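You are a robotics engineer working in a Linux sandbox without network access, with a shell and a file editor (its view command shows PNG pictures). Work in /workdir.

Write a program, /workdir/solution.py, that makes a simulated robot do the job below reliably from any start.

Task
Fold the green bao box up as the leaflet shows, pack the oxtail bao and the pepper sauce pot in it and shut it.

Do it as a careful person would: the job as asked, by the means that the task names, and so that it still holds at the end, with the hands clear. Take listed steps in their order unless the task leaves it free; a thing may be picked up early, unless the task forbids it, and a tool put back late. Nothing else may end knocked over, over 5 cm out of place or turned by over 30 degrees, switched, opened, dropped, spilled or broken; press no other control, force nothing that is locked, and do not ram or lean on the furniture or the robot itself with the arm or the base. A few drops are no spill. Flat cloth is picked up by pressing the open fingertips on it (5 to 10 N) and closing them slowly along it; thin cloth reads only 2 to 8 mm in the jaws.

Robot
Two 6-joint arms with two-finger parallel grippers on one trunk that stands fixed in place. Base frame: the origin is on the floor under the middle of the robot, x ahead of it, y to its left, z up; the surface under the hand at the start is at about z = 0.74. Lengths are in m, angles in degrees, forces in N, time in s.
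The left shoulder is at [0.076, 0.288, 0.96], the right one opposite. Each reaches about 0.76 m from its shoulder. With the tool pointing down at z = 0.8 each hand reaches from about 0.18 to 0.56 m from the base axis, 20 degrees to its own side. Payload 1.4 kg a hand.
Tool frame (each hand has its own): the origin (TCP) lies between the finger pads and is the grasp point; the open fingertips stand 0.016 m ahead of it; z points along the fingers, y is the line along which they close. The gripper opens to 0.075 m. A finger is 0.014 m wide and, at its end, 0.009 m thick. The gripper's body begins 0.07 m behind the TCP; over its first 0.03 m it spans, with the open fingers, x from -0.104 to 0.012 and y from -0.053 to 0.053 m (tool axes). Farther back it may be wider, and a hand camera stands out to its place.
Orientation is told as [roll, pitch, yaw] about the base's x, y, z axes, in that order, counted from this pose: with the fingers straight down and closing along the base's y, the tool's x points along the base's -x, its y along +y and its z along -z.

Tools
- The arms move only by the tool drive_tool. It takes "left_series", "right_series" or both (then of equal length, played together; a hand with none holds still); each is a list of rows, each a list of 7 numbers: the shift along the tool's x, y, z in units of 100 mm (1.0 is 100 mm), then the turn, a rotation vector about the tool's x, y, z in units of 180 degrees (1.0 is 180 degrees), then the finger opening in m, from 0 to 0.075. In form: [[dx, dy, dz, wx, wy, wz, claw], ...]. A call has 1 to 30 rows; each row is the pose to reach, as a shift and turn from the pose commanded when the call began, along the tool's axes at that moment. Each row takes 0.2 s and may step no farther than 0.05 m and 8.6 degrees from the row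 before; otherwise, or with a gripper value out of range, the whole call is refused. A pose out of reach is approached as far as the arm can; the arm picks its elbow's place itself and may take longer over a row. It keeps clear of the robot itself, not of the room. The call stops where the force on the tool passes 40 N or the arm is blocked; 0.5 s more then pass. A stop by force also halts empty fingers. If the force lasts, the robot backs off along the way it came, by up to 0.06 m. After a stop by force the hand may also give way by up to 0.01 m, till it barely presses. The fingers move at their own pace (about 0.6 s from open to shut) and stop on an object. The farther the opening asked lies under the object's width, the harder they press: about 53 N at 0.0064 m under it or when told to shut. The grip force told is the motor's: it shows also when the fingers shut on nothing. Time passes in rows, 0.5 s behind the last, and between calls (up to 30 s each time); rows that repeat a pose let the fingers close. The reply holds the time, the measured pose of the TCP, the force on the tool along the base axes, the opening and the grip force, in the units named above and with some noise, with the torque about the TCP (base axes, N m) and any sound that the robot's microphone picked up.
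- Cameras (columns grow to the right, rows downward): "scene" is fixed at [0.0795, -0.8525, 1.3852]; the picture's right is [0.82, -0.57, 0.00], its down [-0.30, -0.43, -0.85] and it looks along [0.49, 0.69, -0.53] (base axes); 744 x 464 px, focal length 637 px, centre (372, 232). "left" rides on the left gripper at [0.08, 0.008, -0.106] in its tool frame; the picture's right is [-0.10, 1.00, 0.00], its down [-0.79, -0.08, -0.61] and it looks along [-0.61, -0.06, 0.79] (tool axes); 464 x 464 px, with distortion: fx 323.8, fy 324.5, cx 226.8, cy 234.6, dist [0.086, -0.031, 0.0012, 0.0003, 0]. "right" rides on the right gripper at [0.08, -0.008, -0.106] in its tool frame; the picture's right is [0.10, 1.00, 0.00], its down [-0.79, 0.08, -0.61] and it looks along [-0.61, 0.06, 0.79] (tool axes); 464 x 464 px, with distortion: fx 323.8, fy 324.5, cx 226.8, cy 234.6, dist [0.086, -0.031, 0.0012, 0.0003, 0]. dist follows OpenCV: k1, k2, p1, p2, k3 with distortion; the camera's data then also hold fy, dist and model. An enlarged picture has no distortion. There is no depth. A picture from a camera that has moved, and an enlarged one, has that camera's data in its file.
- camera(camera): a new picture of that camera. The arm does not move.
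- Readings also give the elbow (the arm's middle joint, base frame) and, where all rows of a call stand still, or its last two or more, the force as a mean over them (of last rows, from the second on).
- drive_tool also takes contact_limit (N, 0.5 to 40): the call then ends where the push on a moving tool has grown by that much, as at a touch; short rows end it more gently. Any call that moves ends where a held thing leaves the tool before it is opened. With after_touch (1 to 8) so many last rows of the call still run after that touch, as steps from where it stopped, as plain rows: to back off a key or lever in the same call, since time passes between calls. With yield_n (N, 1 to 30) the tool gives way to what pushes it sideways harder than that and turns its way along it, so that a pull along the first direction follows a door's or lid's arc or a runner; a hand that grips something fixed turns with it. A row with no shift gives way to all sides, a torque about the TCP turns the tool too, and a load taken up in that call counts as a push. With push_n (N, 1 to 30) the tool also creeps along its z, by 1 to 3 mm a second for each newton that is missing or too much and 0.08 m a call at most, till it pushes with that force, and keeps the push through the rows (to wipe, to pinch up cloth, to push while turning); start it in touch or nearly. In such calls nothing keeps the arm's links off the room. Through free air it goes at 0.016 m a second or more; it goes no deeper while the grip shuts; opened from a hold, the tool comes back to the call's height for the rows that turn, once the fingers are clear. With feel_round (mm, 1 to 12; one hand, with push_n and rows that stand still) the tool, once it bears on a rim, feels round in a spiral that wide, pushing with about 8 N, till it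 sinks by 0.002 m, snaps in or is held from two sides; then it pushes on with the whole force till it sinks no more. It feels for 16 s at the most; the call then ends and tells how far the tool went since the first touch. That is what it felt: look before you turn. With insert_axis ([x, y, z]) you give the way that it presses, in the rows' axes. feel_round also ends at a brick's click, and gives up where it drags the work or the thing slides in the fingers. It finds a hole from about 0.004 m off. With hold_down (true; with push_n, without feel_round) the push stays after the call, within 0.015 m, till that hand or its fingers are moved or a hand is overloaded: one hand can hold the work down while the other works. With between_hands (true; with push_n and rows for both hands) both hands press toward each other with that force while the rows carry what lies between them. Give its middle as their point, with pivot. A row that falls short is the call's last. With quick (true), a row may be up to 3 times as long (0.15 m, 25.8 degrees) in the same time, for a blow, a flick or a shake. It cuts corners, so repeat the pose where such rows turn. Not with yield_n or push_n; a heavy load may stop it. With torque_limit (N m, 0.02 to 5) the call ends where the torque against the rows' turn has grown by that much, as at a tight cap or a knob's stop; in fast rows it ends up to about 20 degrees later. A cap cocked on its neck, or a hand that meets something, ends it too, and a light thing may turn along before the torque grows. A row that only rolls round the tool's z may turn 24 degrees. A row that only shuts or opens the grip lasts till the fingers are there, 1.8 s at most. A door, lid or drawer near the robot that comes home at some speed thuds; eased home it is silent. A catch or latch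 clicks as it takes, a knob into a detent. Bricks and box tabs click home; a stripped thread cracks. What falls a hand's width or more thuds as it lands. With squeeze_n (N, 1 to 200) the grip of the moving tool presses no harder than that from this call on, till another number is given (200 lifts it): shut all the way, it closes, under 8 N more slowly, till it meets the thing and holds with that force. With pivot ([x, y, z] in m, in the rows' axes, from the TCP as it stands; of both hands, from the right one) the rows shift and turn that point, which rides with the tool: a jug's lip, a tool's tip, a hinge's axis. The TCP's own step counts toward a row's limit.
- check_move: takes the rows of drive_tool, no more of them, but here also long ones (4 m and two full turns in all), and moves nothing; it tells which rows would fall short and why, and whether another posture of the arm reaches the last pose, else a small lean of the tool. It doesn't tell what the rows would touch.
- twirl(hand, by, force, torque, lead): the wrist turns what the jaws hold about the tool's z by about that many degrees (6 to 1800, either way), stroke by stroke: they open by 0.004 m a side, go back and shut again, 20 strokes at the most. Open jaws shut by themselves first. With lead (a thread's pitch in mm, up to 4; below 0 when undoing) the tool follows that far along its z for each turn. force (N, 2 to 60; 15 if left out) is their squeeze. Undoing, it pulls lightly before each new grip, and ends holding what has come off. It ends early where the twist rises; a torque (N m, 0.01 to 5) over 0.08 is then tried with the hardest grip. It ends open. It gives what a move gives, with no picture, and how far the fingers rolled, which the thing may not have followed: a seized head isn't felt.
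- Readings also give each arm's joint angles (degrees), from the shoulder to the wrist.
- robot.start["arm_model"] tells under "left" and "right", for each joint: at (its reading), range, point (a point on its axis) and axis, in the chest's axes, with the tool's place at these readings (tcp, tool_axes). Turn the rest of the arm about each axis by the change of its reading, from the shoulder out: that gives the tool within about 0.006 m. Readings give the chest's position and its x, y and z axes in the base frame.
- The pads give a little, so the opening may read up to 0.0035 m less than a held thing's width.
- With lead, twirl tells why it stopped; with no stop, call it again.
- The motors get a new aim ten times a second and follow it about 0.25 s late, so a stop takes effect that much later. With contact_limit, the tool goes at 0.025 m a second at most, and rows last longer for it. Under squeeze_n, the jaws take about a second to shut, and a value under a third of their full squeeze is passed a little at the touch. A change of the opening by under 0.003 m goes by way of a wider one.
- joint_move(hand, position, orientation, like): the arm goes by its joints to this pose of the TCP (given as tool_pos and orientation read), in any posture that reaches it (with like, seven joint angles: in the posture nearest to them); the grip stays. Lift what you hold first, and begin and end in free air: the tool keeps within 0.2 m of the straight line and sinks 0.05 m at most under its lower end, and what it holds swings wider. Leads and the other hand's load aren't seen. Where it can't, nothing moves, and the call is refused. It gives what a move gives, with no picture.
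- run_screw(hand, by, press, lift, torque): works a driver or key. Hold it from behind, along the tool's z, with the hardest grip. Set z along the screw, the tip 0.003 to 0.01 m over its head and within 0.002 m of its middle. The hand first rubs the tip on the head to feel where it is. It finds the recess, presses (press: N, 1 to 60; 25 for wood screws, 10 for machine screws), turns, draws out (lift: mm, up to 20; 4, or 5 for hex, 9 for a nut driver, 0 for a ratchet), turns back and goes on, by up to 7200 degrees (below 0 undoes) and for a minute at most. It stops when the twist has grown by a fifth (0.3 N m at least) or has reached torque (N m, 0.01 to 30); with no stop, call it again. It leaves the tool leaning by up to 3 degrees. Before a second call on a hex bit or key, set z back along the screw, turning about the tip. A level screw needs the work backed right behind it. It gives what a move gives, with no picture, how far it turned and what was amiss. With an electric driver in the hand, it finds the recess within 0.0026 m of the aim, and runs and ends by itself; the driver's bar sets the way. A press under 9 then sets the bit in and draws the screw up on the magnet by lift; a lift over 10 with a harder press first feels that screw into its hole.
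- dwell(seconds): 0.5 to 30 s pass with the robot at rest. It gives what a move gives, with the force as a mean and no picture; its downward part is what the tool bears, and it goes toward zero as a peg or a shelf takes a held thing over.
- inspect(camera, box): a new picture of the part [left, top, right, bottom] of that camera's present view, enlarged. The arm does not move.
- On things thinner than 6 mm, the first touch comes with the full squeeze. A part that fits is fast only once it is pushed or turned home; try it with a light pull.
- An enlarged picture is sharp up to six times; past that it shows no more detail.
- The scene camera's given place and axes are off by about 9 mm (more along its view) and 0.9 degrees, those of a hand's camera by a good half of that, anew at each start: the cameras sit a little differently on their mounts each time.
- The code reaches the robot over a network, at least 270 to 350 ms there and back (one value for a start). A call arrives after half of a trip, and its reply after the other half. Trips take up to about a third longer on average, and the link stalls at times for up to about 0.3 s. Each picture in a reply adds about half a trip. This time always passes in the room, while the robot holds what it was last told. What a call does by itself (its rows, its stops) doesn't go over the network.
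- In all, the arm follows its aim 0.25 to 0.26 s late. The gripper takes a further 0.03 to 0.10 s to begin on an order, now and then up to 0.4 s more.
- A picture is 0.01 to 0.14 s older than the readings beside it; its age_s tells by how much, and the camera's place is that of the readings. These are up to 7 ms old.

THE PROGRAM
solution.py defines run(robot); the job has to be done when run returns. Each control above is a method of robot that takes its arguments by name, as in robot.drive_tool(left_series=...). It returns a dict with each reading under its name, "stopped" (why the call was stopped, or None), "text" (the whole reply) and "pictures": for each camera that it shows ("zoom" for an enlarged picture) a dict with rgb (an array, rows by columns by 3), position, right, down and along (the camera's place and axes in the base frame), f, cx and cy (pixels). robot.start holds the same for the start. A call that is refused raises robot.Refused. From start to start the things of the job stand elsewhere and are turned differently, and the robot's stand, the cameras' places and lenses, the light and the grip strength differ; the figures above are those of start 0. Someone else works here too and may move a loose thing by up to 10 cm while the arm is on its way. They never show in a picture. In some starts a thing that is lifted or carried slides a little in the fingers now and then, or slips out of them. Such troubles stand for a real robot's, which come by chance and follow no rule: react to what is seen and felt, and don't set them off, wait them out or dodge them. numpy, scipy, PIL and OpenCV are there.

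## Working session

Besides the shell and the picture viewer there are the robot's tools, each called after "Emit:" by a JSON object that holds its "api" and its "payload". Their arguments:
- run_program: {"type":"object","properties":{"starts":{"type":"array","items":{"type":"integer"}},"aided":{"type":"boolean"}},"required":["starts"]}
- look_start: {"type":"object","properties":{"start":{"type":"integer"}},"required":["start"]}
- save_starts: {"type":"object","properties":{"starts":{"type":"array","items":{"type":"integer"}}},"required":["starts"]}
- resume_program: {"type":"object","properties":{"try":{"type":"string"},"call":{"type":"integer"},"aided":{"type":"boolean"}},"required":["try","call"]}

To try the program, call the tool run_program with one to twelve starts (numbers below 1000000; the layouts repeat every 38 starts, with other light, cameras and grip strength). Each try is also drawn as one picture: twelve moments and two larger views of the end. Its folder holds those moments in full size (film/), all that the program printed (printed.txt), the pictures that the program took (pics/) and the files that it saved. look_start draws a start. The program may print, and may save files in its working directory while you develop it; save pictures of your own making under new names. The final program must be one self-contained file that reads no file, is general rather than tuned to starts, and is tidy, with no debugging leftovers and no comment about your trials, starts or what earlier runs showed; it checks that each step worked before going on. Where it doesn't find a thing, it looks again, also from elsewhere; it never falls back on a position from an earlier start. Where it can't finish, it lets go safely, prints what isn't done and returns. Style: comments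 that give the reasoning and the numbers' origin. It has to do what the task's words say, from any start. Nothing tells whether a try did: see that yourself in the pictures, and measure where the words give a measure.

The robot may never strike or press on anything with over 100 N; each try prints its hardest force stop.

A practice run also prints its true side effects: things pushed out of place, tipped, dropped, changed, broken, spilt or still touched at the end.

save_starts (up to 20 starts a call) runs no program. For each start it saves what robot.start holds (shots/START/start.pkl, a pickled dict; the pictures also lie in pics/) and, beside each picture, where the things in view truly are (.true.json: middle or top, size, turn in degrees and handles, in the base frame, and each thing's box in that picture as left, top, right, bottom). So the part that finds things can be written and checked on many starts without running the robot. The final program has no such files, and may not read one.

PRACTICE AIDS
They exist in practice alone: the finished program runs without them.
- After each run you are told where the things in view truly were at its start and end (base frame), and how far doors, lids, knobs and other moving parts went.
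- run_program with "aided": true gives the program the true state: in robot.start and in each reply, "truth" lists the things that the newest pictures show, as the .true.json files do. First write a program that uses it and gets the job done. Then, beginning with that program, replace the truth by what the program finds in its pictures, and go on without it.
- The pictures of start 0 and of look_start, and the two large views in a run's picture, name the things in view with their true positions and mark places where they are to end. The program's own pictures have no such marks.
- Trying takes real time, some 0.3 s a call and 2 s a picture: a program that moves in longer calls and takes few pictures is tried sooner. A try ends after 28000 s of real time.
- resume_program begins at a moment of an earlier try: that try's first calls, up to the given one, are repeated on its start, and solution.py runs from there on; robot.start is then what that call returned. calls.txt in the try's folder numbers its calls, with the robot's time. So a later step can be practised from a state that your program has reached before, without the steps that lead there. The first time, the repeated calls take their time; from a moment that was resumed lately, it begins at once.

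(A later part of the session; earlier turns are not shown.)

View /workdir/v/a.png

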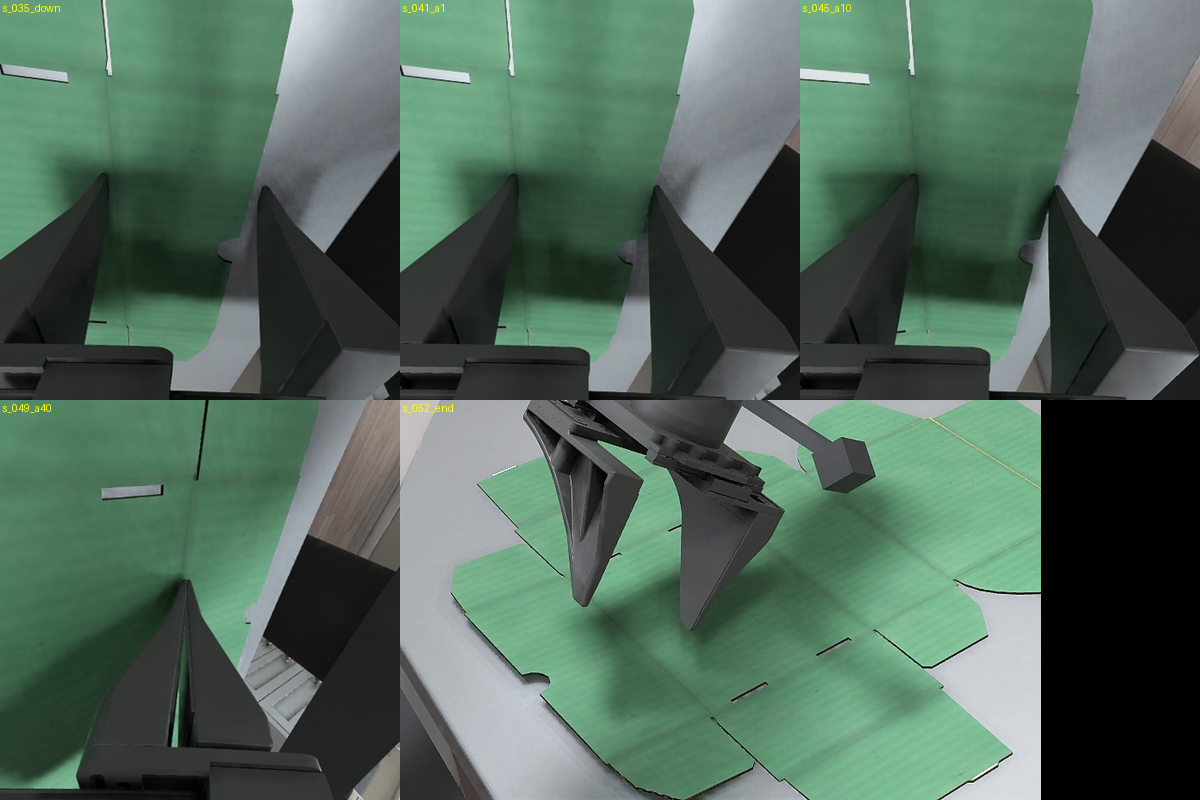

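```bash
cd /workdir; ls; ls src runs; wc -l src/*
```

```text
build.py
errmodel.py
fitcal.py
geo1.py
pics
rect.py
runs
shots
solution.py
src
start0
tile.py
tips.py
v
runs:
002_start0
004_start0
005_start13
006_start13
006_start4
007_start0
008_start0
009_start0
010_start0
011_start0
012_start0
013_start0
014_start0

src:
arm.py
base.py
calib.py
dev.py
e1.py
e2.py
e3.py
e4.py
e_cal.py
e_tip.py
model.py
vision0.py
  172 src/arm.py
   70 src/base.py
   75 src/calib.py
   59 src/dev.py
   19 src/e1.py
   23 src/e2.py
   16 src/e3.py
   18 src/e4.py
   23 src/e_cal.py
   19 src/e_tip.py
  124 src/model.py
   25 src/vision0.py
  643 total
```

```bash
cd /workdir; cat src/base.py src/model.py src/vision0.py
```

```text
import numpy as np
import cv2
from scipy.spatial.transform import Rotation

TABLE = 0.74
DOWN = np.diag([-1.0, 1.0, -1.0])


def rot(vec):
    """Rotation matrix of a rotation vector in radians."""
    return cv2.Rodrigues(np.asarray(vec, float).reshape(3, 1))[0]


def rotvec(R):
    return Rotation.from_matrix(R).as_rotvec()


def rx(deg):
    return rot([np.radians(deg), 0, 0])


def ry(deg):
    return rot([0, np.radians(deg), 0])


def rz(deg):
    return rot([0, 0, np.radians(deg)])


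def pose(R=None, p=(0, 0, 0)):
    T = np.eye(4)
    if R is not None:
        T[:3, :3] = R
    T[:3, 3] = p
    return T


def inv(T):
    return pose(T[:3, :3].T, -T[:3, :3].T @ T[:3, 3])


def apply(T, P):
    return np.asarray(P, float) @ T[:3, :3].T + T[:3, 3]


def about(point, vec):
    """The motion that turns by a rotation vector about an axis through a point."""
    R = rot(vec)
    return pose(R, np.asarray(point) - R @ point)


def blend(A, B, s):
    R = rot(s * rotvec(B[:3, :3] @ A[:3, :3].T)) @ A[:3, :3]
    return pose(R, (1 - s) * A[:3, 3] + s * B[:3, 3])


def gap(A, B):
    """Distance (m) and angle (degrees) between two poses."""
    return (np.linalg.norm(A[:3, 3] - B[:3, 3]),
            np.degrees(np.linalg.norm(rotvec(A[:3, :3] @ B[:3, :3].T))))


def unit(v):
    v = np.asarray(v, float)
    return v / np.linalg.norm(v)


def read_pose(reply, side):
    R = Rotation.from_euler("xyz", reply[side + "_orientation"], degrees=True).as_matrix()
    return pose(R @ DOWN, reply[side + "_tool_pos"])
# The blank, in mm, in the box's frame: origin in the middle of the floor, x toward the lid,
# y to the left, z up from the card's mid-plane. Measured on a rectified picture of the blank.
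CARD = 0.0016


def blank_panels():
    """name -> (parent, a point of the crease, the axis that folds it up, outline)."""
    def whole(half):
        return half + [(x, -y) for x, y in reversed(half)]

    notch = [(-111.3, 0.1), (-112.8, 5.5), (-116.8, 9.5), (-122.3, 11)]
    panels = {
        "floor": (None, (0, 0), (0, 1), whole([(-56, 90.7), (56, 90.7)])),
        "front": ("floor", (-56, 0), (0, 1), whole(notch + [(-122.3, 88.6), (-56, 88.6)])),
        "back": ("floor", (56, 0), (0, -1), whole([(56, 88.6), (122.9, 88.6)])),
        "lid": ("back", (122.9, 0), (0, -1), whole([(122.9, 82.5), (232.4, 82.5)])),
        "tuck": ("lid", (232.4, 0), (0, -1), whole(
            [(232.4, 78.2), (271.8, 78.2), (280.2, 76.6), (287.3, 71.8), (292.1, 64.7), (293.8, 56.3)])),
    }
    ear = [(58.5, 88.6), (58.5, 136), (62.5, 139.8), (105.3, 139.8), (119.3, 115), (121, 88.6)]
    wing = [(125, 82.5), (126.2, 91.5), (129.8, 101.5), (136.2, 111.3), (145.2, 121), (156.8, 130.9),
            (170.5, 140.8), (206.3, 140.8), (227.5, 82.5)]
    for side, s in (("left", 1), ("right", -1)):
        for name, parent, y, outline in (
                ("front ear", "front", 88.6, [(-x, y) for x, y in ear]),
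                ("back ear", "back", 88.6, ear),
                ("outer", "floor", 90.7, [(-56.6, 90.7), (-56.6, 157.7), (56.6, 157.7), (56.6, 90.7)]),
                ("top", side + " outer", 157.7, [(-53.5, 157.7), (-53.4, 162.5), (53.4, 162.5), (53.5, 157.7)]),
                ("inner", side + " top", 162.5, [(-53.4, 162.5), (-50.6, 227.4), (50.6, 227.4), (53.4, 162.5)]),
                ("wing", "lid", 82.5, wing)):
            panels[side + " " + name] = (parent, (0, s * y), (s, 0), [(x, s * y) for x, y in outline])
    return {n: (parent, np.r_[p, 0] / 1000, np.r_[a, 0.0], np.array(o, float) / 1000)
            for n, (parent, p, a, o) in panels.items()}


PANELS = blank_panels()
NAMES = list(PANELS)


def panel_frames(folds):
    """Where each panel's flat coordinates go, in the box's frame, at these crease angles."""
    frames = {}
    for name, (parent, point, axis, _) in PANELS.items():
        frames[name] = np.eye(4) if parent is None else (
            frames[parent] @ about(point, axis * np.radians(folds.get(name, 0.0))))
    return frames


def inside(outline, P):
    """Which of the points P lie within a polygon."""
    a, b = outline[:, None], np.roll(outline, -1, 0)[:, None]
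    dy = np.where(b[..., 1] == a[..., 1], 1e-12, b[..., 1] - a[..., 1])
    crossing = a[..., 0] + (P[:, 1] - a[..., 1]) / dy * (b[..., 0] - a[..., 0])
    return (((a[..., 1] > P[:, 1]) != (b[..., 1] > P[:, 1])) & (P[:, 0] < crossing)).sum(0) % 2 == 1


def rim_samples(step=0.004):
    """Points along all panel edges: panel number, point and outward normal, flat."""
    index, points, normals = [], [], []
    for i, name in enumerate(NAMES):
        outline = PANELS[name][3]
        turn = np.sign(cv2.contourArea(outline.astype(np.float32), True))
        for a, b in zip(outline, np.roll(outline, -1, 0)):
            length = np.linalg.norm(b - a)
            n = int(round(length / step))
            for k in range(n):
                index.append(i)
                points.append(np.r_[a + (b - a) * (k + 0.5) / n, 0])
                normals.append(np.array([b[1] - a[1], a[0] - b[0], 0]) * turn / length)
    return np.array(index), np.array(points), np.array(normals)


RIM_PANEL, RIM_POINT, RIM_NORMAL = rim_samples()


def first_hit(frames, eye, P):
    """Along the rays from eye through P: share of the way to the first panel, and its number."""
    nearest, which = np.full(len(P), np.inf), np.full(len(P), -1)
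    for i, name in enumerate(NAMES):
        back = inv(frames[name])
        e, Q = apply(back, eye), apply(back, P)
        t = e[2] / np.where(np.abs(e[2] - Q[:, 2]) < 1e-9, 1e-9, e[2] - Q[:, 2])
        hit = (t > 0) & (t < nearest) & inside(PANELS[name][3], (e + t[:, None] * (Q - e))[:, :2])
        nearest[hit], which[hit] = t[hit], i
    return nearest, which


class View:
    """A picture with its camera's data. Pixel centres lie at whole numbers."""

    def __init__(self, picture):
        self.rgb = np.ascontiguousarray(picture["rgb"])
        R = Rotation.from_matrix(np.array([picture[k] for k in ("right", "down", "along")]).T)
        self.told = pose(R.as_matrix(), picture["position"])
        self.f = np.array([picture["f"], picture.get("fy", picture["f"])])
        self.centre = np.array([picture["cx"], picture["cy"]]) - 0.5
        self.dist = np.array(picture.get("dist", np.zeros(5)), float)
        image = self.rgb.astype(np.float32)
        self.light = image.mean(2)
        self.green = image[..., 1] - 0.5 * (image[..., 0] + image[..., 2])
        self.blocked = np.zeros(self.light.shape, np.float32)

    def pixels(self, P):
        """Pixels of points in the camera's axes."""
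        z = np.maximum(P[..., 2], 1e-3)
        x, y = np.clip(P[..., 0] / z, -1.2, 1.2), np.clip(P[..., 1] / z, -1.2, 1.2)
        k1, k2, p1, p2, k3 = self.dist
        r2 = x * x + y * y
        k = 1 + r2 * (k1 + r2 * (k2 + r2 * k3))
        return np.stack([x * k + 2 * p1 * x * y + p2 * (r2 + 2 * x * x),
                         y * k + p1 * (r2 + 2 * y * y) + 2 * p2 * x * y], -1) * self.f + self.centre

    def rays(self, uv):
        """Directions, in the camera's axes and with z = 1, that these pixels look along."""
        uv = np.asarray(uv, float)
        P = np.concatenate([(uv - self.centre) / self.f, np.ones(uv.shape[:-1] + (1,))], -1)
        for _ in range(6 if self.dist.any() else 0):
            P[..., :2] += (uv - self.pixels(P)) / self.f
        return P

    def sample(self, image, uv, outside=np.nan):
        uv = uv.astype(np.float32)
        return cv2.remap(image, uv[..., 0], uv[..., 1], cv2.INTER_LINEAR,
                         borderMode=cv2.BORDER_CONSTANT, borderValue=outside)
from scipy.optimize import least_squares
FLAT = panel_frames({})
_out = first_hit(FLAT, np.array([0, 0, 1.0]), RIM_POINT + RIM_NORMAL * 0.004)[1] < 0
P0 = RIM_POINT[_out] + [0, 0, CARD / 2]; N0 = RIM_NORMAL[_out]; T0 = np.cross([0, 0, 1], N0)
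def fit_flat(v, C, reaches=(45, 25, 12, 6, 3, 3)):
    C0 = C.copy(); x = np.zeros(6)
    dark = ((v.light < 90) & (v.green < 0.12 * v.light + 4)).astype(np.uint8)
    dark = cv2.morphologyEx(dark, cv2.MORPH_OPEN, np.ones((3, 3)))
    v.blocked = cv2.dilate(dark, np.ones((7, 7))).astype(np.float32)
    cam = lambda x: C0 @ pose(rot(x[3:]), x[:3])
    for reach in reaches:
        W = inv(cam(x)); uv = v.pixels(apply(W, P0)); t = v.pixels(apply(W, P0 + T0 * 1e-3)) - uv; o = v.pixels(apply(W, P0 + N0 * 1e-3)) - uv
        n = np.c_[t[:, 1], -t[:, 0]]; n /= np.linalg.norm(n, axis=1)[:, None] + 1e-9; n *= np.sign((n * o).sum(1))[:, None]
        s = np.arange(-reach - 2, reach + 2.01, 0.5)
        line = uv[:, None] + n[:, None] * s[None, :, None]
        g = v.sample(v.green, line); b = v.sample(v.blocked, line, 1.0)
        d = g[:, :-4] - g[:, 4:]; d[np.isnan(d) | (b[:, 2:-2] > 0)] = 0; s = s[2:-2]
        k = np.argmax(d * (1 - 0.4 * (s / reach) ** 2), 1); k = np.clip(k, 2, len(s) - 3); i = np.arange(len(k))
        w = np.maximum(d[i[:, None], k[:, None] + np.arange(-2, 3)] - 0.6 * d[i, k][:, None], 0) + 1e-9
        off = (w * s[k[:, None] + np.arange(-2, 3)]).sum(1) / w.sum(1)
        ok = d[i, k] > 8
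        tgt = (uv * n).sum(1) + off
        f = lambda x: np.r_[((v.pixels(apply(inv(cam(x)), P0[ok])) * n[ok]).sum(1) - tgt[ok]), x[:3] / 0.01 * reach * 0.2, x[3:] / 0.06 * reach * 0.2]
        r = least_squares(f, x, loss='cauchy', f_scale=max(0.5, reach / 6), x_scale=[.01] * 3 + [.05] * 3); x = r.x
    return cam(x), int((np.abs(r.fun[:-6]) < 1).sum())
```

```bash
cd /workdir; cat src/arm.py src/calib.py
```

```text
SIDES = ("left", "right")
TIP = 0.016          # the fingertips lie this far ahead of the TCP
OPEN = 0.075
STIFFNESS = np.array([80, 80, 80, 12, 12, 10.0])     # N m per radian, from pressing on the table


class Failure(Exception):
    """A step could not be done; the text says which."""


class Aim:
    """A true tool pose, with the opening and a force that the tool's point `at` is to exert there."""

    def __init__(self, target, grip=None, push=(0, 0, 0), at=(0, 0, TIP)):
        self.target, self.grip, self.push, self.at = target, grip, np.array(push, float), at


class Arm:
    """One arm: its kinematics, and how its true pose differs from the pose that it reads."""

    def __init__(self, start, side):
        model = start["arm_model"][side]
        self.side = side
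        self.used = [i for i, (low, high) in enumerate(model["range"]) if high > low]
        chest = pose(np.array(start["chest axes"], float).T, start["chest position"])
        self.zero = np.radians(model["at"])[self.used]
        self.limits = np.radians(model["range"])[self.used]
        self.points = apply(chest, np.array(model["point"])[self.used])
        self.axes = np.array([unit(chest[:3, :3] @ model["axis"][i]) for i in self.used])
        axes = Rotation.from_matrix(np.array(model["tool_axes"], float).T).as_matrix()
        self.tool = chest @ pose(axes, model["tcp"])
        self.told_mount = inv(read_pose(start, side)) @ View(start["pictures"][side]).told
        self.mount = self.told_mount
        self.error = np.zeros((3, 6))      # per joint: offset, give under load, play
        self.trim = np.zeros(3)            # what friction and weight leave between command and reading
        self.update(start)
        self.command = self.read
        self.grip = min(self.width, OPEN)

    def update(self, reply):
        self.read = read_pose(reply, self.side)
        self.q = np.radians(reply[self.side + "_joint angles"])[self.used]
        self.width = reply[self.side + "_grip_width"]
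        self.force = np.array(reply.get(self.side + "_mean force", reply[self.side + "_force"]))

    def forward(self, q):
        """The tool's pose, and each joint's point and axis, at joint angles q."""
        R, t = np.eye(3), np.zeros(3)
        points, axes = np.empty((6, 3)), np.empty((6, 3))
        for j, (p, a, angle) in enumerate(zip(self.points, self.axes, q - self.zero)):
            points[j], axes[j] = R @ p + t, R @ a
            R = R @ rot(a * angle)
            t = points[j] - R @ p
        return pose(R, t) @ self.tool, points, axes

    def inverse(self, target, q):
        q = np.array(q, float)
        for _ in range(40):
            T, points, axes = self.forward(q)
            miss = np.r_[target[:3, 3] - T[:3, 3], rotvec(target[:3, :3] @ T[:3, :3].T)]
            if np.abs(miss).max() < 1e-4:
                break
            J = np.vstack([np.cross(axes, T[:3, 3] - points).T, axes.T])
            step = np.linalg.solve(J.T @ J + 1e-5 * np.eye(6), J.T @ miss)
            q += step * min(1.0, 0.4 / np.abs(step).max())
        return q

    def margin(self, target):
        """How many degrees the tightest joint has left at this pose; below 0 it is out of reach."""
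        q = self.inverse(target, self.zero)
        if gap(self.forward(q)[0], target)[0] > 0.001:
            return -90.0
        return np.degrees(min((q - self.limits[:, 0]).min(), (self.limits[:, 1] - q).min()))

    def loads(self, q):
        """What each kind of joint error scales with: 1, gravity's torque, and its sign."""
        T, p, axes = self.forward(q)
        middles = np.array([p[1], (p[1] + p[2]) / 2, (p[2] + p[3]) / 2, (p[3] + p[4]) / 2, p[5],
                            apply(T, [-0.04, 0, -0.09])])
        weights = np.outer([0, 1.4, 1.0, 0.45, 0.4, 0.7], [0, 0, -9.81])     # rough link masses
        torque = np.array([np.cross(middles[j:] - p[j], weights[j:]).sum(0) @ axes[j] for j in range(6)])
        return np.array([np.ones(6), torque / 5, np.tanh(torque / 0.1)])

    def correction(self, q):
        """The motion that takes the pose as read to the true pose."""
        return self.forward(q + (self.error * self.loads(q)).sum(0))[0] @ inv(self.forward(q)[0])

    @property
    def pose(self):
        return self.correction(self.q) @ self.read

    @property
    def camera(self):
        return self.pose @ self.mount

    def commands(self, aims):
        """The (pose, opening) to command for each aim: the soft joints need a lead to push."""
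        q, grip, result = self.q, self.grip, []
        for aim in aims:
            command = inv(self.correction(q)) @ aim.target
            for _ in range(2):
                q = self.inverse(command, q)
                command = inv(self.correction(q)) @ aim.target
            T, points, axes = self.forward(q)
            lead = np.cross(axes, apply(T, aim.at) - points) @ aim.push / STIFFNESS
            command = self.forward(q + lead)[0] @ inv(T) @ command
            grip = grip if aim.grip is None else aim.grip
            result.append((pose(command[:3, :3], command[:3, 3] + self.trim), grip))
        return result


class Rig:
    """Both arms, moved by true poses in the base frame."""

    def __init__(self, robot):
        self.robot = robot
        self.arms = {side: Arm(robot.start, side) for side in SIDES}
        self.left, self.right = self.arms["left"], self.arms["right"]
        self.heard = ""

    def note(self, reply):
        self.reply = reply
        for arm in self.arms.values():
            arm.update(reply)

    def play(self, paths, step=0.03, turn=8.0, hold=0, **options):
        """Run {arm: [(commanded pose, opening), ...]}; the arms pass their waypoints together."""
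        rows = {arm: [] for arm in paths}
        last = {arm: (arm.command, arm.grip) for arm in paths}
        for k in range(max(map(len, paths.values()))):
            aims = {arm: path[min(k, len(path) - 1)] for arm, path in paths.items()}
            spans = [np.array(gap(last[arm][0], aims[arm][0])) / [step, turn] for arm in paths]
            count = max(1, int(np.ceil(np.max(spans) - 1e-6)))
            for arm in paths:
                (A, a), (B, b) = last[arm], aims[arm]
                rows[arm] += [(blend(A, B, s), a + s * (b - a)) for s in np.arange(1, count + 1) / count]
            last = aims
        for arm in paths:
            rows[arm] += [last[arm]] * hold
        for first in range(0, len(rows[arm]), 30):
            series = {}
            for arm in paths:
                shifts = [(inv(arm.command) @ T, grip) for T, grip in rows[arm][first:first + 30]]
                series[arm.side + "_series"] = [
                    np.r_[D[:3, 3] * 10, rotvec(D[:3, :3]) / np.pi, np.clip(grip, 0, OPEN)].tolist()
                    for D, grip in shifts]
            reply = self.robot.drive_tool(**series, **options)
            self.note(reply)
            for arm in paths:
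                arm.command, arm.grip = rows[arm][first:first + 30][-1]
                if reply["stopped"] or "short" in reply["text"]:
                    arm.command = arm.read
            if reply["stopped"]:
                return False
        return True

    def move(self, paths, **options):
        """Like play, with a true pose or an Aim, or a list of them, for each arm."""
        commanded = {}
        for arm, path in paths.items():
            path = path if isinstance(path, list) else [path]
            commanded[arm] = arm.commands([p if isinstance(p, Aim) else Aim(p) for p in path])
        return self.play(commanded, **options)

    def settle(self, paths, **options):
        """Move through free air, then take up what the soft joints left short."""
        self.move(paths, hold=1, **options)
        for arm in paths:
            arm.trim = np.clip(arm.command[:3, 3] - arm.read[:3, 3], -0.015, 0.015)

    def look(self, camera):
        return View(self.robot.camera(camera=camera)["pictures"][camera])
def find_tip(light, guess):
    """The pixel of a fingertip's end, in a picture in which the finger is the darkest thing."""
    x0, y0 = np.round(guess).astype(int) - 36
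    patch = cv2.resize(light[y0:y0 + 72, x0:x0 + 72], None, fx=4, fy=4, interpolation=cv2.INTER_CUBIC)
    level = 0.5 * (np.percentile(patch, 4) + np.percentile(patch[:100], 20))
    labels = cv2.connectedComponents((patch < level).astype(np.uint8))[1]
    foot = labels[-1][labels[-1] > 0]
    if not len(foot):
        return None
    rows, cols = np.nonzero(labels == np.bincount(foot).argmax())
    top = rows.min()
    if top == 0:
        return None
    return np.array([x0 + (cols[np.abs(rows - top - 10) <= 4].mean() + 0.5) / 4, y0 + top / 4]) - 0.5


def hand(tip, yaw=0.0, pitch=0.0, roll=0.0, at=(0, 0, TIP)):
    """The tool pose that puts the tool's point `at` on `tip`."""
    R = rz(yaw) @ ry(pitch) @ rx(roll) @ DOWN
    return pose(R, np.asarray(tip, float) - R @ at)


def calibrate(rig, box, shots):
    """Fit joint errors, camera mounts and the blank's place to the camera poses that the blank shows."""
    data = {}
    for arm in rig.arms.values():
        own = [s for s in shots if s["arm"] is arm]
        view, width = own[0]["view"], own[0]["width"]
        ends = np.array([[0.006, s * (width / 2 + 0.001), 0.0142] for s in (-1, 1)])
        light = np.median([s["view"].light for s in own], 0).astype(np.float32)
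        tips = [find_tip(light, guess) for guess in view.pixels(apply(inv(arm.told_mount), ends))]
        data[arm] = own, view, ends, np.array(tips), [(arm.loads(s["q"]), inv(arm.forward(s["q"])[0]) @ s["read"]) for s in own]
    spread = np.r_[[0.005] * 3, [0.01] * 3, np.radians([0.7, 0.7, 0.7, 2, 1, 2]),
                   np.radians([1e-3, 0.3, 1, 1, 1, 1e-3]), np.radians([1e-3, 0.3, 0.1, 0.25, 0.25, 0.25])]
    spread = np.r_[0.02, 0.02, 0.05, spread, spread]

    def unpack(x):
        for arm, own in zip(data, x[3:].reshape(2, -1)):
            arm.mount = arm.told_mount @ pose(rot(own[3:6]), own[:3])
            arm.error = own[6:].reshape(3, 6)
        return pose(rot([0, 0, x[2]]) @ box[:3, :3], box[:3, 3] + [x[0], x[1], 0])

    def misses(x):
        place, result = unpack(x), [x / spread]
        for arm, (own, view, ends, tips, known) in data.items():
            result.append((view.pixels(apply(inv(arm.mount), ends)) - tips).ravel() / 0.4)
            for shot, (loads, tool) in zip(own, known):
                T = arm.forward(shot["q"] + (arm.error * loads).sum(0))[0] @ tool
                seen = place @ shot["camera"] @ inv(arm.mount)
                result += [(seen[:3, 3] - T[:3, 3]) / 0.0007, rotvec(seen[:3, :3] @ T[:3, :3].T) / 0.003]
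        return np.concatenate(result)

    fit = least_squares(misses, np.zeros(len(spread)), x_scale=spread, loss="soft_l1", f_scale=2, max_nfev=12)
    L('calib', fit.cost, fit.nfev, np.round(fit.x[:3], 4))
    for arm in data: L(arm.side, np.round(arm.mount[:3, 3] * 1000, 1), np.round(np.degrees(arm.error), 2))
    L(np.round(fit.fun[len(spread):], 1))
    return unpack(fit.x)


def survey(rig, box):
    shots = []
    heading = np.degrees(np.arctan2(box[1, 0], box[0, 0]))
    for arm, s in ((rig.left, 1), (rig.right, -1)):
        other = rig.right if arm is rig.left else rig.left
        park = hand([0.3, -s * 0.42, 0.96])
        for i, (x, y, h, yaw, pitch, roll) in enumerate(((0.0, 0.0, 0.16, 0, 15, 0), (-0.02, 0.08, 0.11, -50, 0, 0), (0.04, 0.05, 0.11, -85, -10, 15), (0.0, -0.03, 0.10, -40, -20, -20),
                                  (-0.04, 0.0, 0.09, 0, -25, 0), (-0.02, 0.08, 0.10, 35, 0, 15), (0.0, 0.05, 0.11, 10, 10, -20))):
            T = hand(box[:3, 3] + [x - 0.03, s * y, h], s * yaw, pitch, s * roll)
            L(arm.side, 'margin', arm.margin(T))
            rig.move({arm: Aim(T, OPEN), **({other: Aim(park, OPEN)} if i == 0 else {})}, step=0.045, hold=2)
            view = rig.look(arm.side)
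            camera, count = fit_flat(view, inv(box) @ arm.camera)
            L(count)
            shots.append(dict(arm=arm, view=view, camera=camera, q=arm.q, read=arm.read, width=arm.width))
    return calibrate(rig, box, shots)
```

```bash
cd /workdir; cat src/dev.py src/e4.py build.py tile.py
```

```text
import pickle, time, os
_LOG = open('log.txt', 'w')
def L(*a):
    print(*[np.round(x, 4).tolist() if isinstance(x, np.ndarray) else round(float(x), 4) if isinstance(x, (float, np.floating)) else x for x in a], file=_LOG, flush=True)
def truth(r):
    return {t['name'].replace('green bao box', '').strip(): t for t in r.get('truth', [])}
def angles(r):
    return {''.join(w[0] for w in n.split()): round(t['now']) for n, t in sorted(truth(r).items()) if 'now' in t and abs(t['now']) > 0.5}
def true_box(r):
    b = truth(r)['']
    return pose(rz(b['yaw'] + 90), b['centre'][:2] + [TABLE + CARD / 2])
_STD = set(['stopped', 'text', 'time', 'chest position', 'chest axes', 'truth', 'pictures'] + [s + k for s in ('left', 'right') for k in ('_tool_pos', '_orientation', '_force', '_mean force', '_wrist_torque', '_grip_width', '_finger_force', '_joint angles', '_elbow', " joints allow a turn about the tool's z of")])
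class Spy:
    """counts calls, logs unusual reply keys"""
    def __init__(self, robot):
        self.r = robot; self.start = robot.start; self.Refused = robot.Refused; self.n = 0; self.last = robot.start
    def __getattr__(self, name):
        def call(**kw):
            r = getattr(self.r, name)(**kw); self.n += 1; self.last = r
            extra = {k: v for k, v in r.items() if k not in _STD}
            if name in ('drive_tool', 'dwell', 'joint_move') and (extra or r['stopped']): L('   #%d' % self.n, name, r['stopped'], extra)
            return r
        return call
def save(rig, name, **extra):
    if hasattr(rig, 'scene'): extra['scene'] = (dict(f=rig.scene[0].f, centre=rig.scene[0].centre, dist=rig.scene[0].dist), rig.scene[1])
    pickle.dump(dict(arms={s: a.__dict__ for s, a in rig.arms.items()}, n=rig.robot.n, **extra), open(name + '.pkl', 'wb'))
    L('== saved', name, 'at call', rig.robot.n)
def load(robot, path):
    d = pickle.load(open('/workdir/runs/' + path + '.pkl', 'rb'))
    rig = Rig.__new__(Rig); rig.robot = Spy(robot); rig.robot.n = d['n']; rig.heard = ''
    rig.arms = {}
    for s in SIDES:
        a = Arm.__new__(Arm); a.trim = np.zeros(3); a.__dict__.update(d['arms'][s]); rig.arms[s] = a
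    rig.left, rig.right = rig.arms['left'], rig.arms['right']
    if 'scene' in d:
        v = View.__new__(View); v.__dict__.update(d['scene'][0]); rig.scene = (v, d['scene'][1])
    return rig, d
def snap(rig, name, point=None, size=0.2, cam='scene'):
    if point is None: im = rig.robot.camera(camera=cam)['pictures'][cam]['rgb']
    else:
        v = rig.scene if cam == 'scene' else None
        c = apply(inv(v[1]), point); uv = v[0].pixels(c); h = size / c[2] * v[0].f[0] / 2
        im = rig.robot.inspect(camera=cam, box=[float(max(uv[0] - h * 1.6, 0)), float(max(uv[1] - h, 0)), float(min(uv[0] + h * 1.6, 744)), float(min(uv[1] + h, 464))])['pictures']['zoom']['rgb']
    cv2.imwrite('s_%03d_%s.png' % (rig.robot.n, name), im[..., ::-1])
def status(rig, box, tag, arms=None):
    out = []
    for a in arms or rig.arms.values():
        out += [a.side[0], np.round(apply(inv(box) @ a.pose, [0, 0, TIP]) * 1000, 1), 'F', np.round(box[:3, :3].T @ a.force, 1), 'w', round(a.width * 1000, 1)]
    kdata(rig); t = truth(rig.robot.last); b = t.get('')
    L('#%d' % rig.robot.n, tag, *out, angles(rig.robot.last), (b['centre'], b['yaw'], b['tilt']) if b else '')
KD = []
def kdata(rig):
    for a in rig.arms.values():
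        r = rig.reply; T, p, ax = a.forward(a.q)
        J = np.vstack([np.cross(ax, T[:3, 3] - p).T, ax.T])
        tau = J.T @ np.r_[a.force, r[a.side + '_wrist_torque']]
        dq = a.inverse(a.command, a.q) - a.inverse(a.read, a.q)
        KD.append((a.side, dq, tau))
    pickle.dump(KD, open('kd.pkl', 'wb'))
def run(robot):
    rig, d = load(robot, '009_start0/cal'); box = d['box']; Lh, Rh = rig.left, rig.right
    Y = -0.04
    def f(roll, z=0.001, N=0, grip=None, w=0.075, x=-0.0415):
        at = (0, -w / 2 - 0.009, 0.0173)
        return Aim(box @ hand([x, Y, z], 90, 0, roll, at), grip, (0, 0, -N), at)
    rig.settle({Rh: f(0, 0.02, grip=0.075)}); status(rig, box, 'above', [Rh])
    rig.settle({Rh: f(-1, 0.008)}); status(rig, box, 'above', [Rh])
    rig.move({Rh: [f(-1.5, N=3), f(-3, N=20)]}, step=0.005, hold=2); status(rig, box, 'down', [Rh])
    snap(rig, 'down', cam='right')
    rig.move({Rh: f(-3, N=20, grip=0.0)}, hold=3, squeeze_n=3.5); status(rig, box, 'shut', [Rh]); L(rig.reply['right_finger_force'], rig.reply['right_orientation'])
    for a in (-2, -1, 0, 1, 3, 6, 10, 20, 30, 40):
        rig.move({Rh: f(a, N=20, w=Rh.width)}, turn=0.5 if a < 3 else 2, hold=1); status(rig, box, a, [Rh]); L(rig.reply['right_finger_force'], np.round(np.degrees(np.arcsin(Rh.pose[2, 1])), 1))
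        if a in (1, 10, 40): snap(rig, 'a%d' % a, cam='right')
    w = Rh.width
    rig.move({Rh: [f(a, N=3, w=w), f(a, 0.01, w=w)]}, hold=1); status(rig, box, 'lifted', [Rh])
    rig.move({Rh: f(a, 0.03, grip=0.075)}, hold=3, squeeze_n=200); status(rig, box, 'open', [Rh])
    snap(rig, 'end', box[:3, 3], 0.25)
import sys
src=''.join(open(f'/workdir/src/{n}.py').read()+'\n\n' for n in sys.argv[1:])
open('/workdir/solution.py','w').write(src.rstrip()+'\n')
compile(src,'solution.py','exec')
import sys,pickle,glob
from PIL import Image, ImageDraw
# tile.py cols height files...
cols=int(sys.argv[1]); h=int(sys.argv[2]); fs=sys.argv[3:]
ims=[Image.open(f).convert('RGB') for f in fs]
ims=[i.resize((round(i.width*h/i.height),h),Image.LANCZOS) for i in ims]
rows=[list(zip(ims,fs))[k:k+cols] for k in range(0,len(ims),cols)]
W=Image.new('RGB',(max(sum(i.width for i,_ in r) for r in rows),h*len(rows)))
d=ImageDraw.Draw(W)
for k,r in enumerate(rows):
    x=0
    for i,f in r: W.paste(i,(x,k*h)); d.text((x+3,k*h+2),f.split('/')[-1][:-4],fill=(255,255,0)); x+=i.width
W.save('/workdir/v/a.png')
```

View /workdir/start0/pics/000_scene.png

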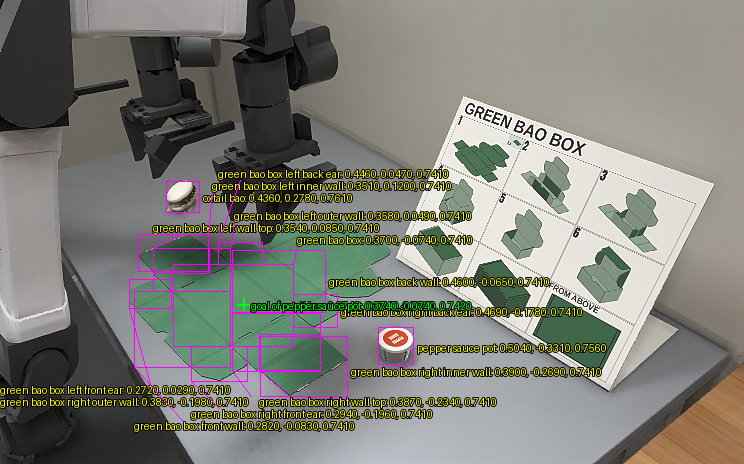

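```bash
cd /workdir; cat runs/014_start0/log.txt; ls runs/014_start0 runs/014_start0/film; python3 tile.py 3 400 runs/014_start0/s_*; ls v
```

```text
#32 above r [-87.9, -41.5, 21.6] F [1.2, 1.1, -0.6] w 75.0 {} ([0.37, -0.074, 0.741], -84.0, 0)
#33 above r [-86.7, -38.2, 9.4] F [-0.6, -1.1, 2.2] w 75.0 {} ([0.37, -0.074, 0.741], -84.0, 0)
#34 down r [-95.1, -41.6, -1.0] F [4.7, 1.5, 22.4] w 74.4 {} ([0.37, -0.074, 0.741], -84.0, 0)
#36 shut r [-96.4, -40.9, -0.7] F [1.9, 0.8, 22.2] w 65.9 {} ([0.367, -0.075, 0.741], -84.0, 0)
6.1 [1.8, -2.1, 94.5]
#37 -2 r [-94.5, -41.0, -0.1] F [-1.6, 0.8, 21.7] w 65.9 {'fw': 1} ([0.367, -0.075, 0.741], -84.0, 0)
6.1 -0.4
#38 -1 r [-94.1, -41.1, 0.2] F [-3.1, 0.6, 20.3] w 65.9 {'fw': 1} ([0.367, -0.075, 0.741], -84.0, 0)
5.6 0.1
#39 0 r [-93.5, -41.1, 0.7] F [-3.6, 0.9, 20.8] w 65.9 {'fw': 2} ([0.367, -0.075, 0.741], -84.0, 0)
5.3 1.0
#40 1 r [-93.4, -40.8, 1.2] F [-3.7, 1.0, 20.0] w 66.0 {'fw': 3} ([0.367, -0.075, 0.741], -84.0, 0)
5.3 1.8
#42 3 r [-92.8, -40.7, 2.7] F [-3.2, 0.8, 19.5] w 66.0 {'fw': 6} ([0.367, -0.075, 0.741], -84.0, 0)
5.1 4.0
#43 6 r [-92.0, -40.7, 4.7] F [-1.8, 1.8, 17.6] w 65.9 {'fw': 9} ([0.367, -0.075, 0.741], -84.0, 0)
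5.1 6.9
#44 10 r [-91.1, -40.2, 6.9] F [-2.2, 1.3, 18.1] w 65.8 {'fw': 12} ([0.367, -0.075, 0.741], -84.0, 0)
4.0 10.6
#46 20 r [-88.6, -40.1, 13.1] F [-3.0, 0.9, 17.8] w 65.0 {'fw': 23} ([0.367, -0.075, 0.741], -84.0, 0)
2.3 20.5
#47 30 r [-77.6, -39.3, 13.7] F [2.0, 1.4, 13.9] w 42.3 {'fw': 5} ([0.366, -0.075, 0.741], -84.0, 0)
0.0 29.6
#48 40 r [-64.2, -39.0, 6.5] F [0.9, 0.7, 10.9] w 7.5 {'fw': 5} ([0.363, -0.075, 0.741], -84.0, 0)
0.0 39.3
#50 lifted r [-55.1, -39.0, 15.3] F [1.6, 0.6, 0.2] w 0.4 {'fw': 5} ([0.366, -0.074, 0.741], -84.0, 0)
#51 open r [-76.8, -42.2, 57.9] F [2.4, 0.8, -0.4] w 74.6 {'fw': 5} ([0.366, -0.074, 0.741], -84.0, 0)
runs/014_start0:
calls.txt
film
film.png
kd.pkl
log.txt
pics
printed.txt
s_035_down.png
s_041_a1.png
s_045_a10.png
s_049_a40.png
s_052_end.png
solution.py

runs/014_start0/film:
00_49s.png
01_54s.png
02_54s.png
03_60s.png
04_66s.png
05_66s.png
06_72s.png
07_72s.png
08_79s.png
09_85s.png
10_85s.png
11_87s.png
a.png
all.png
leaf.png
rect0.png
```

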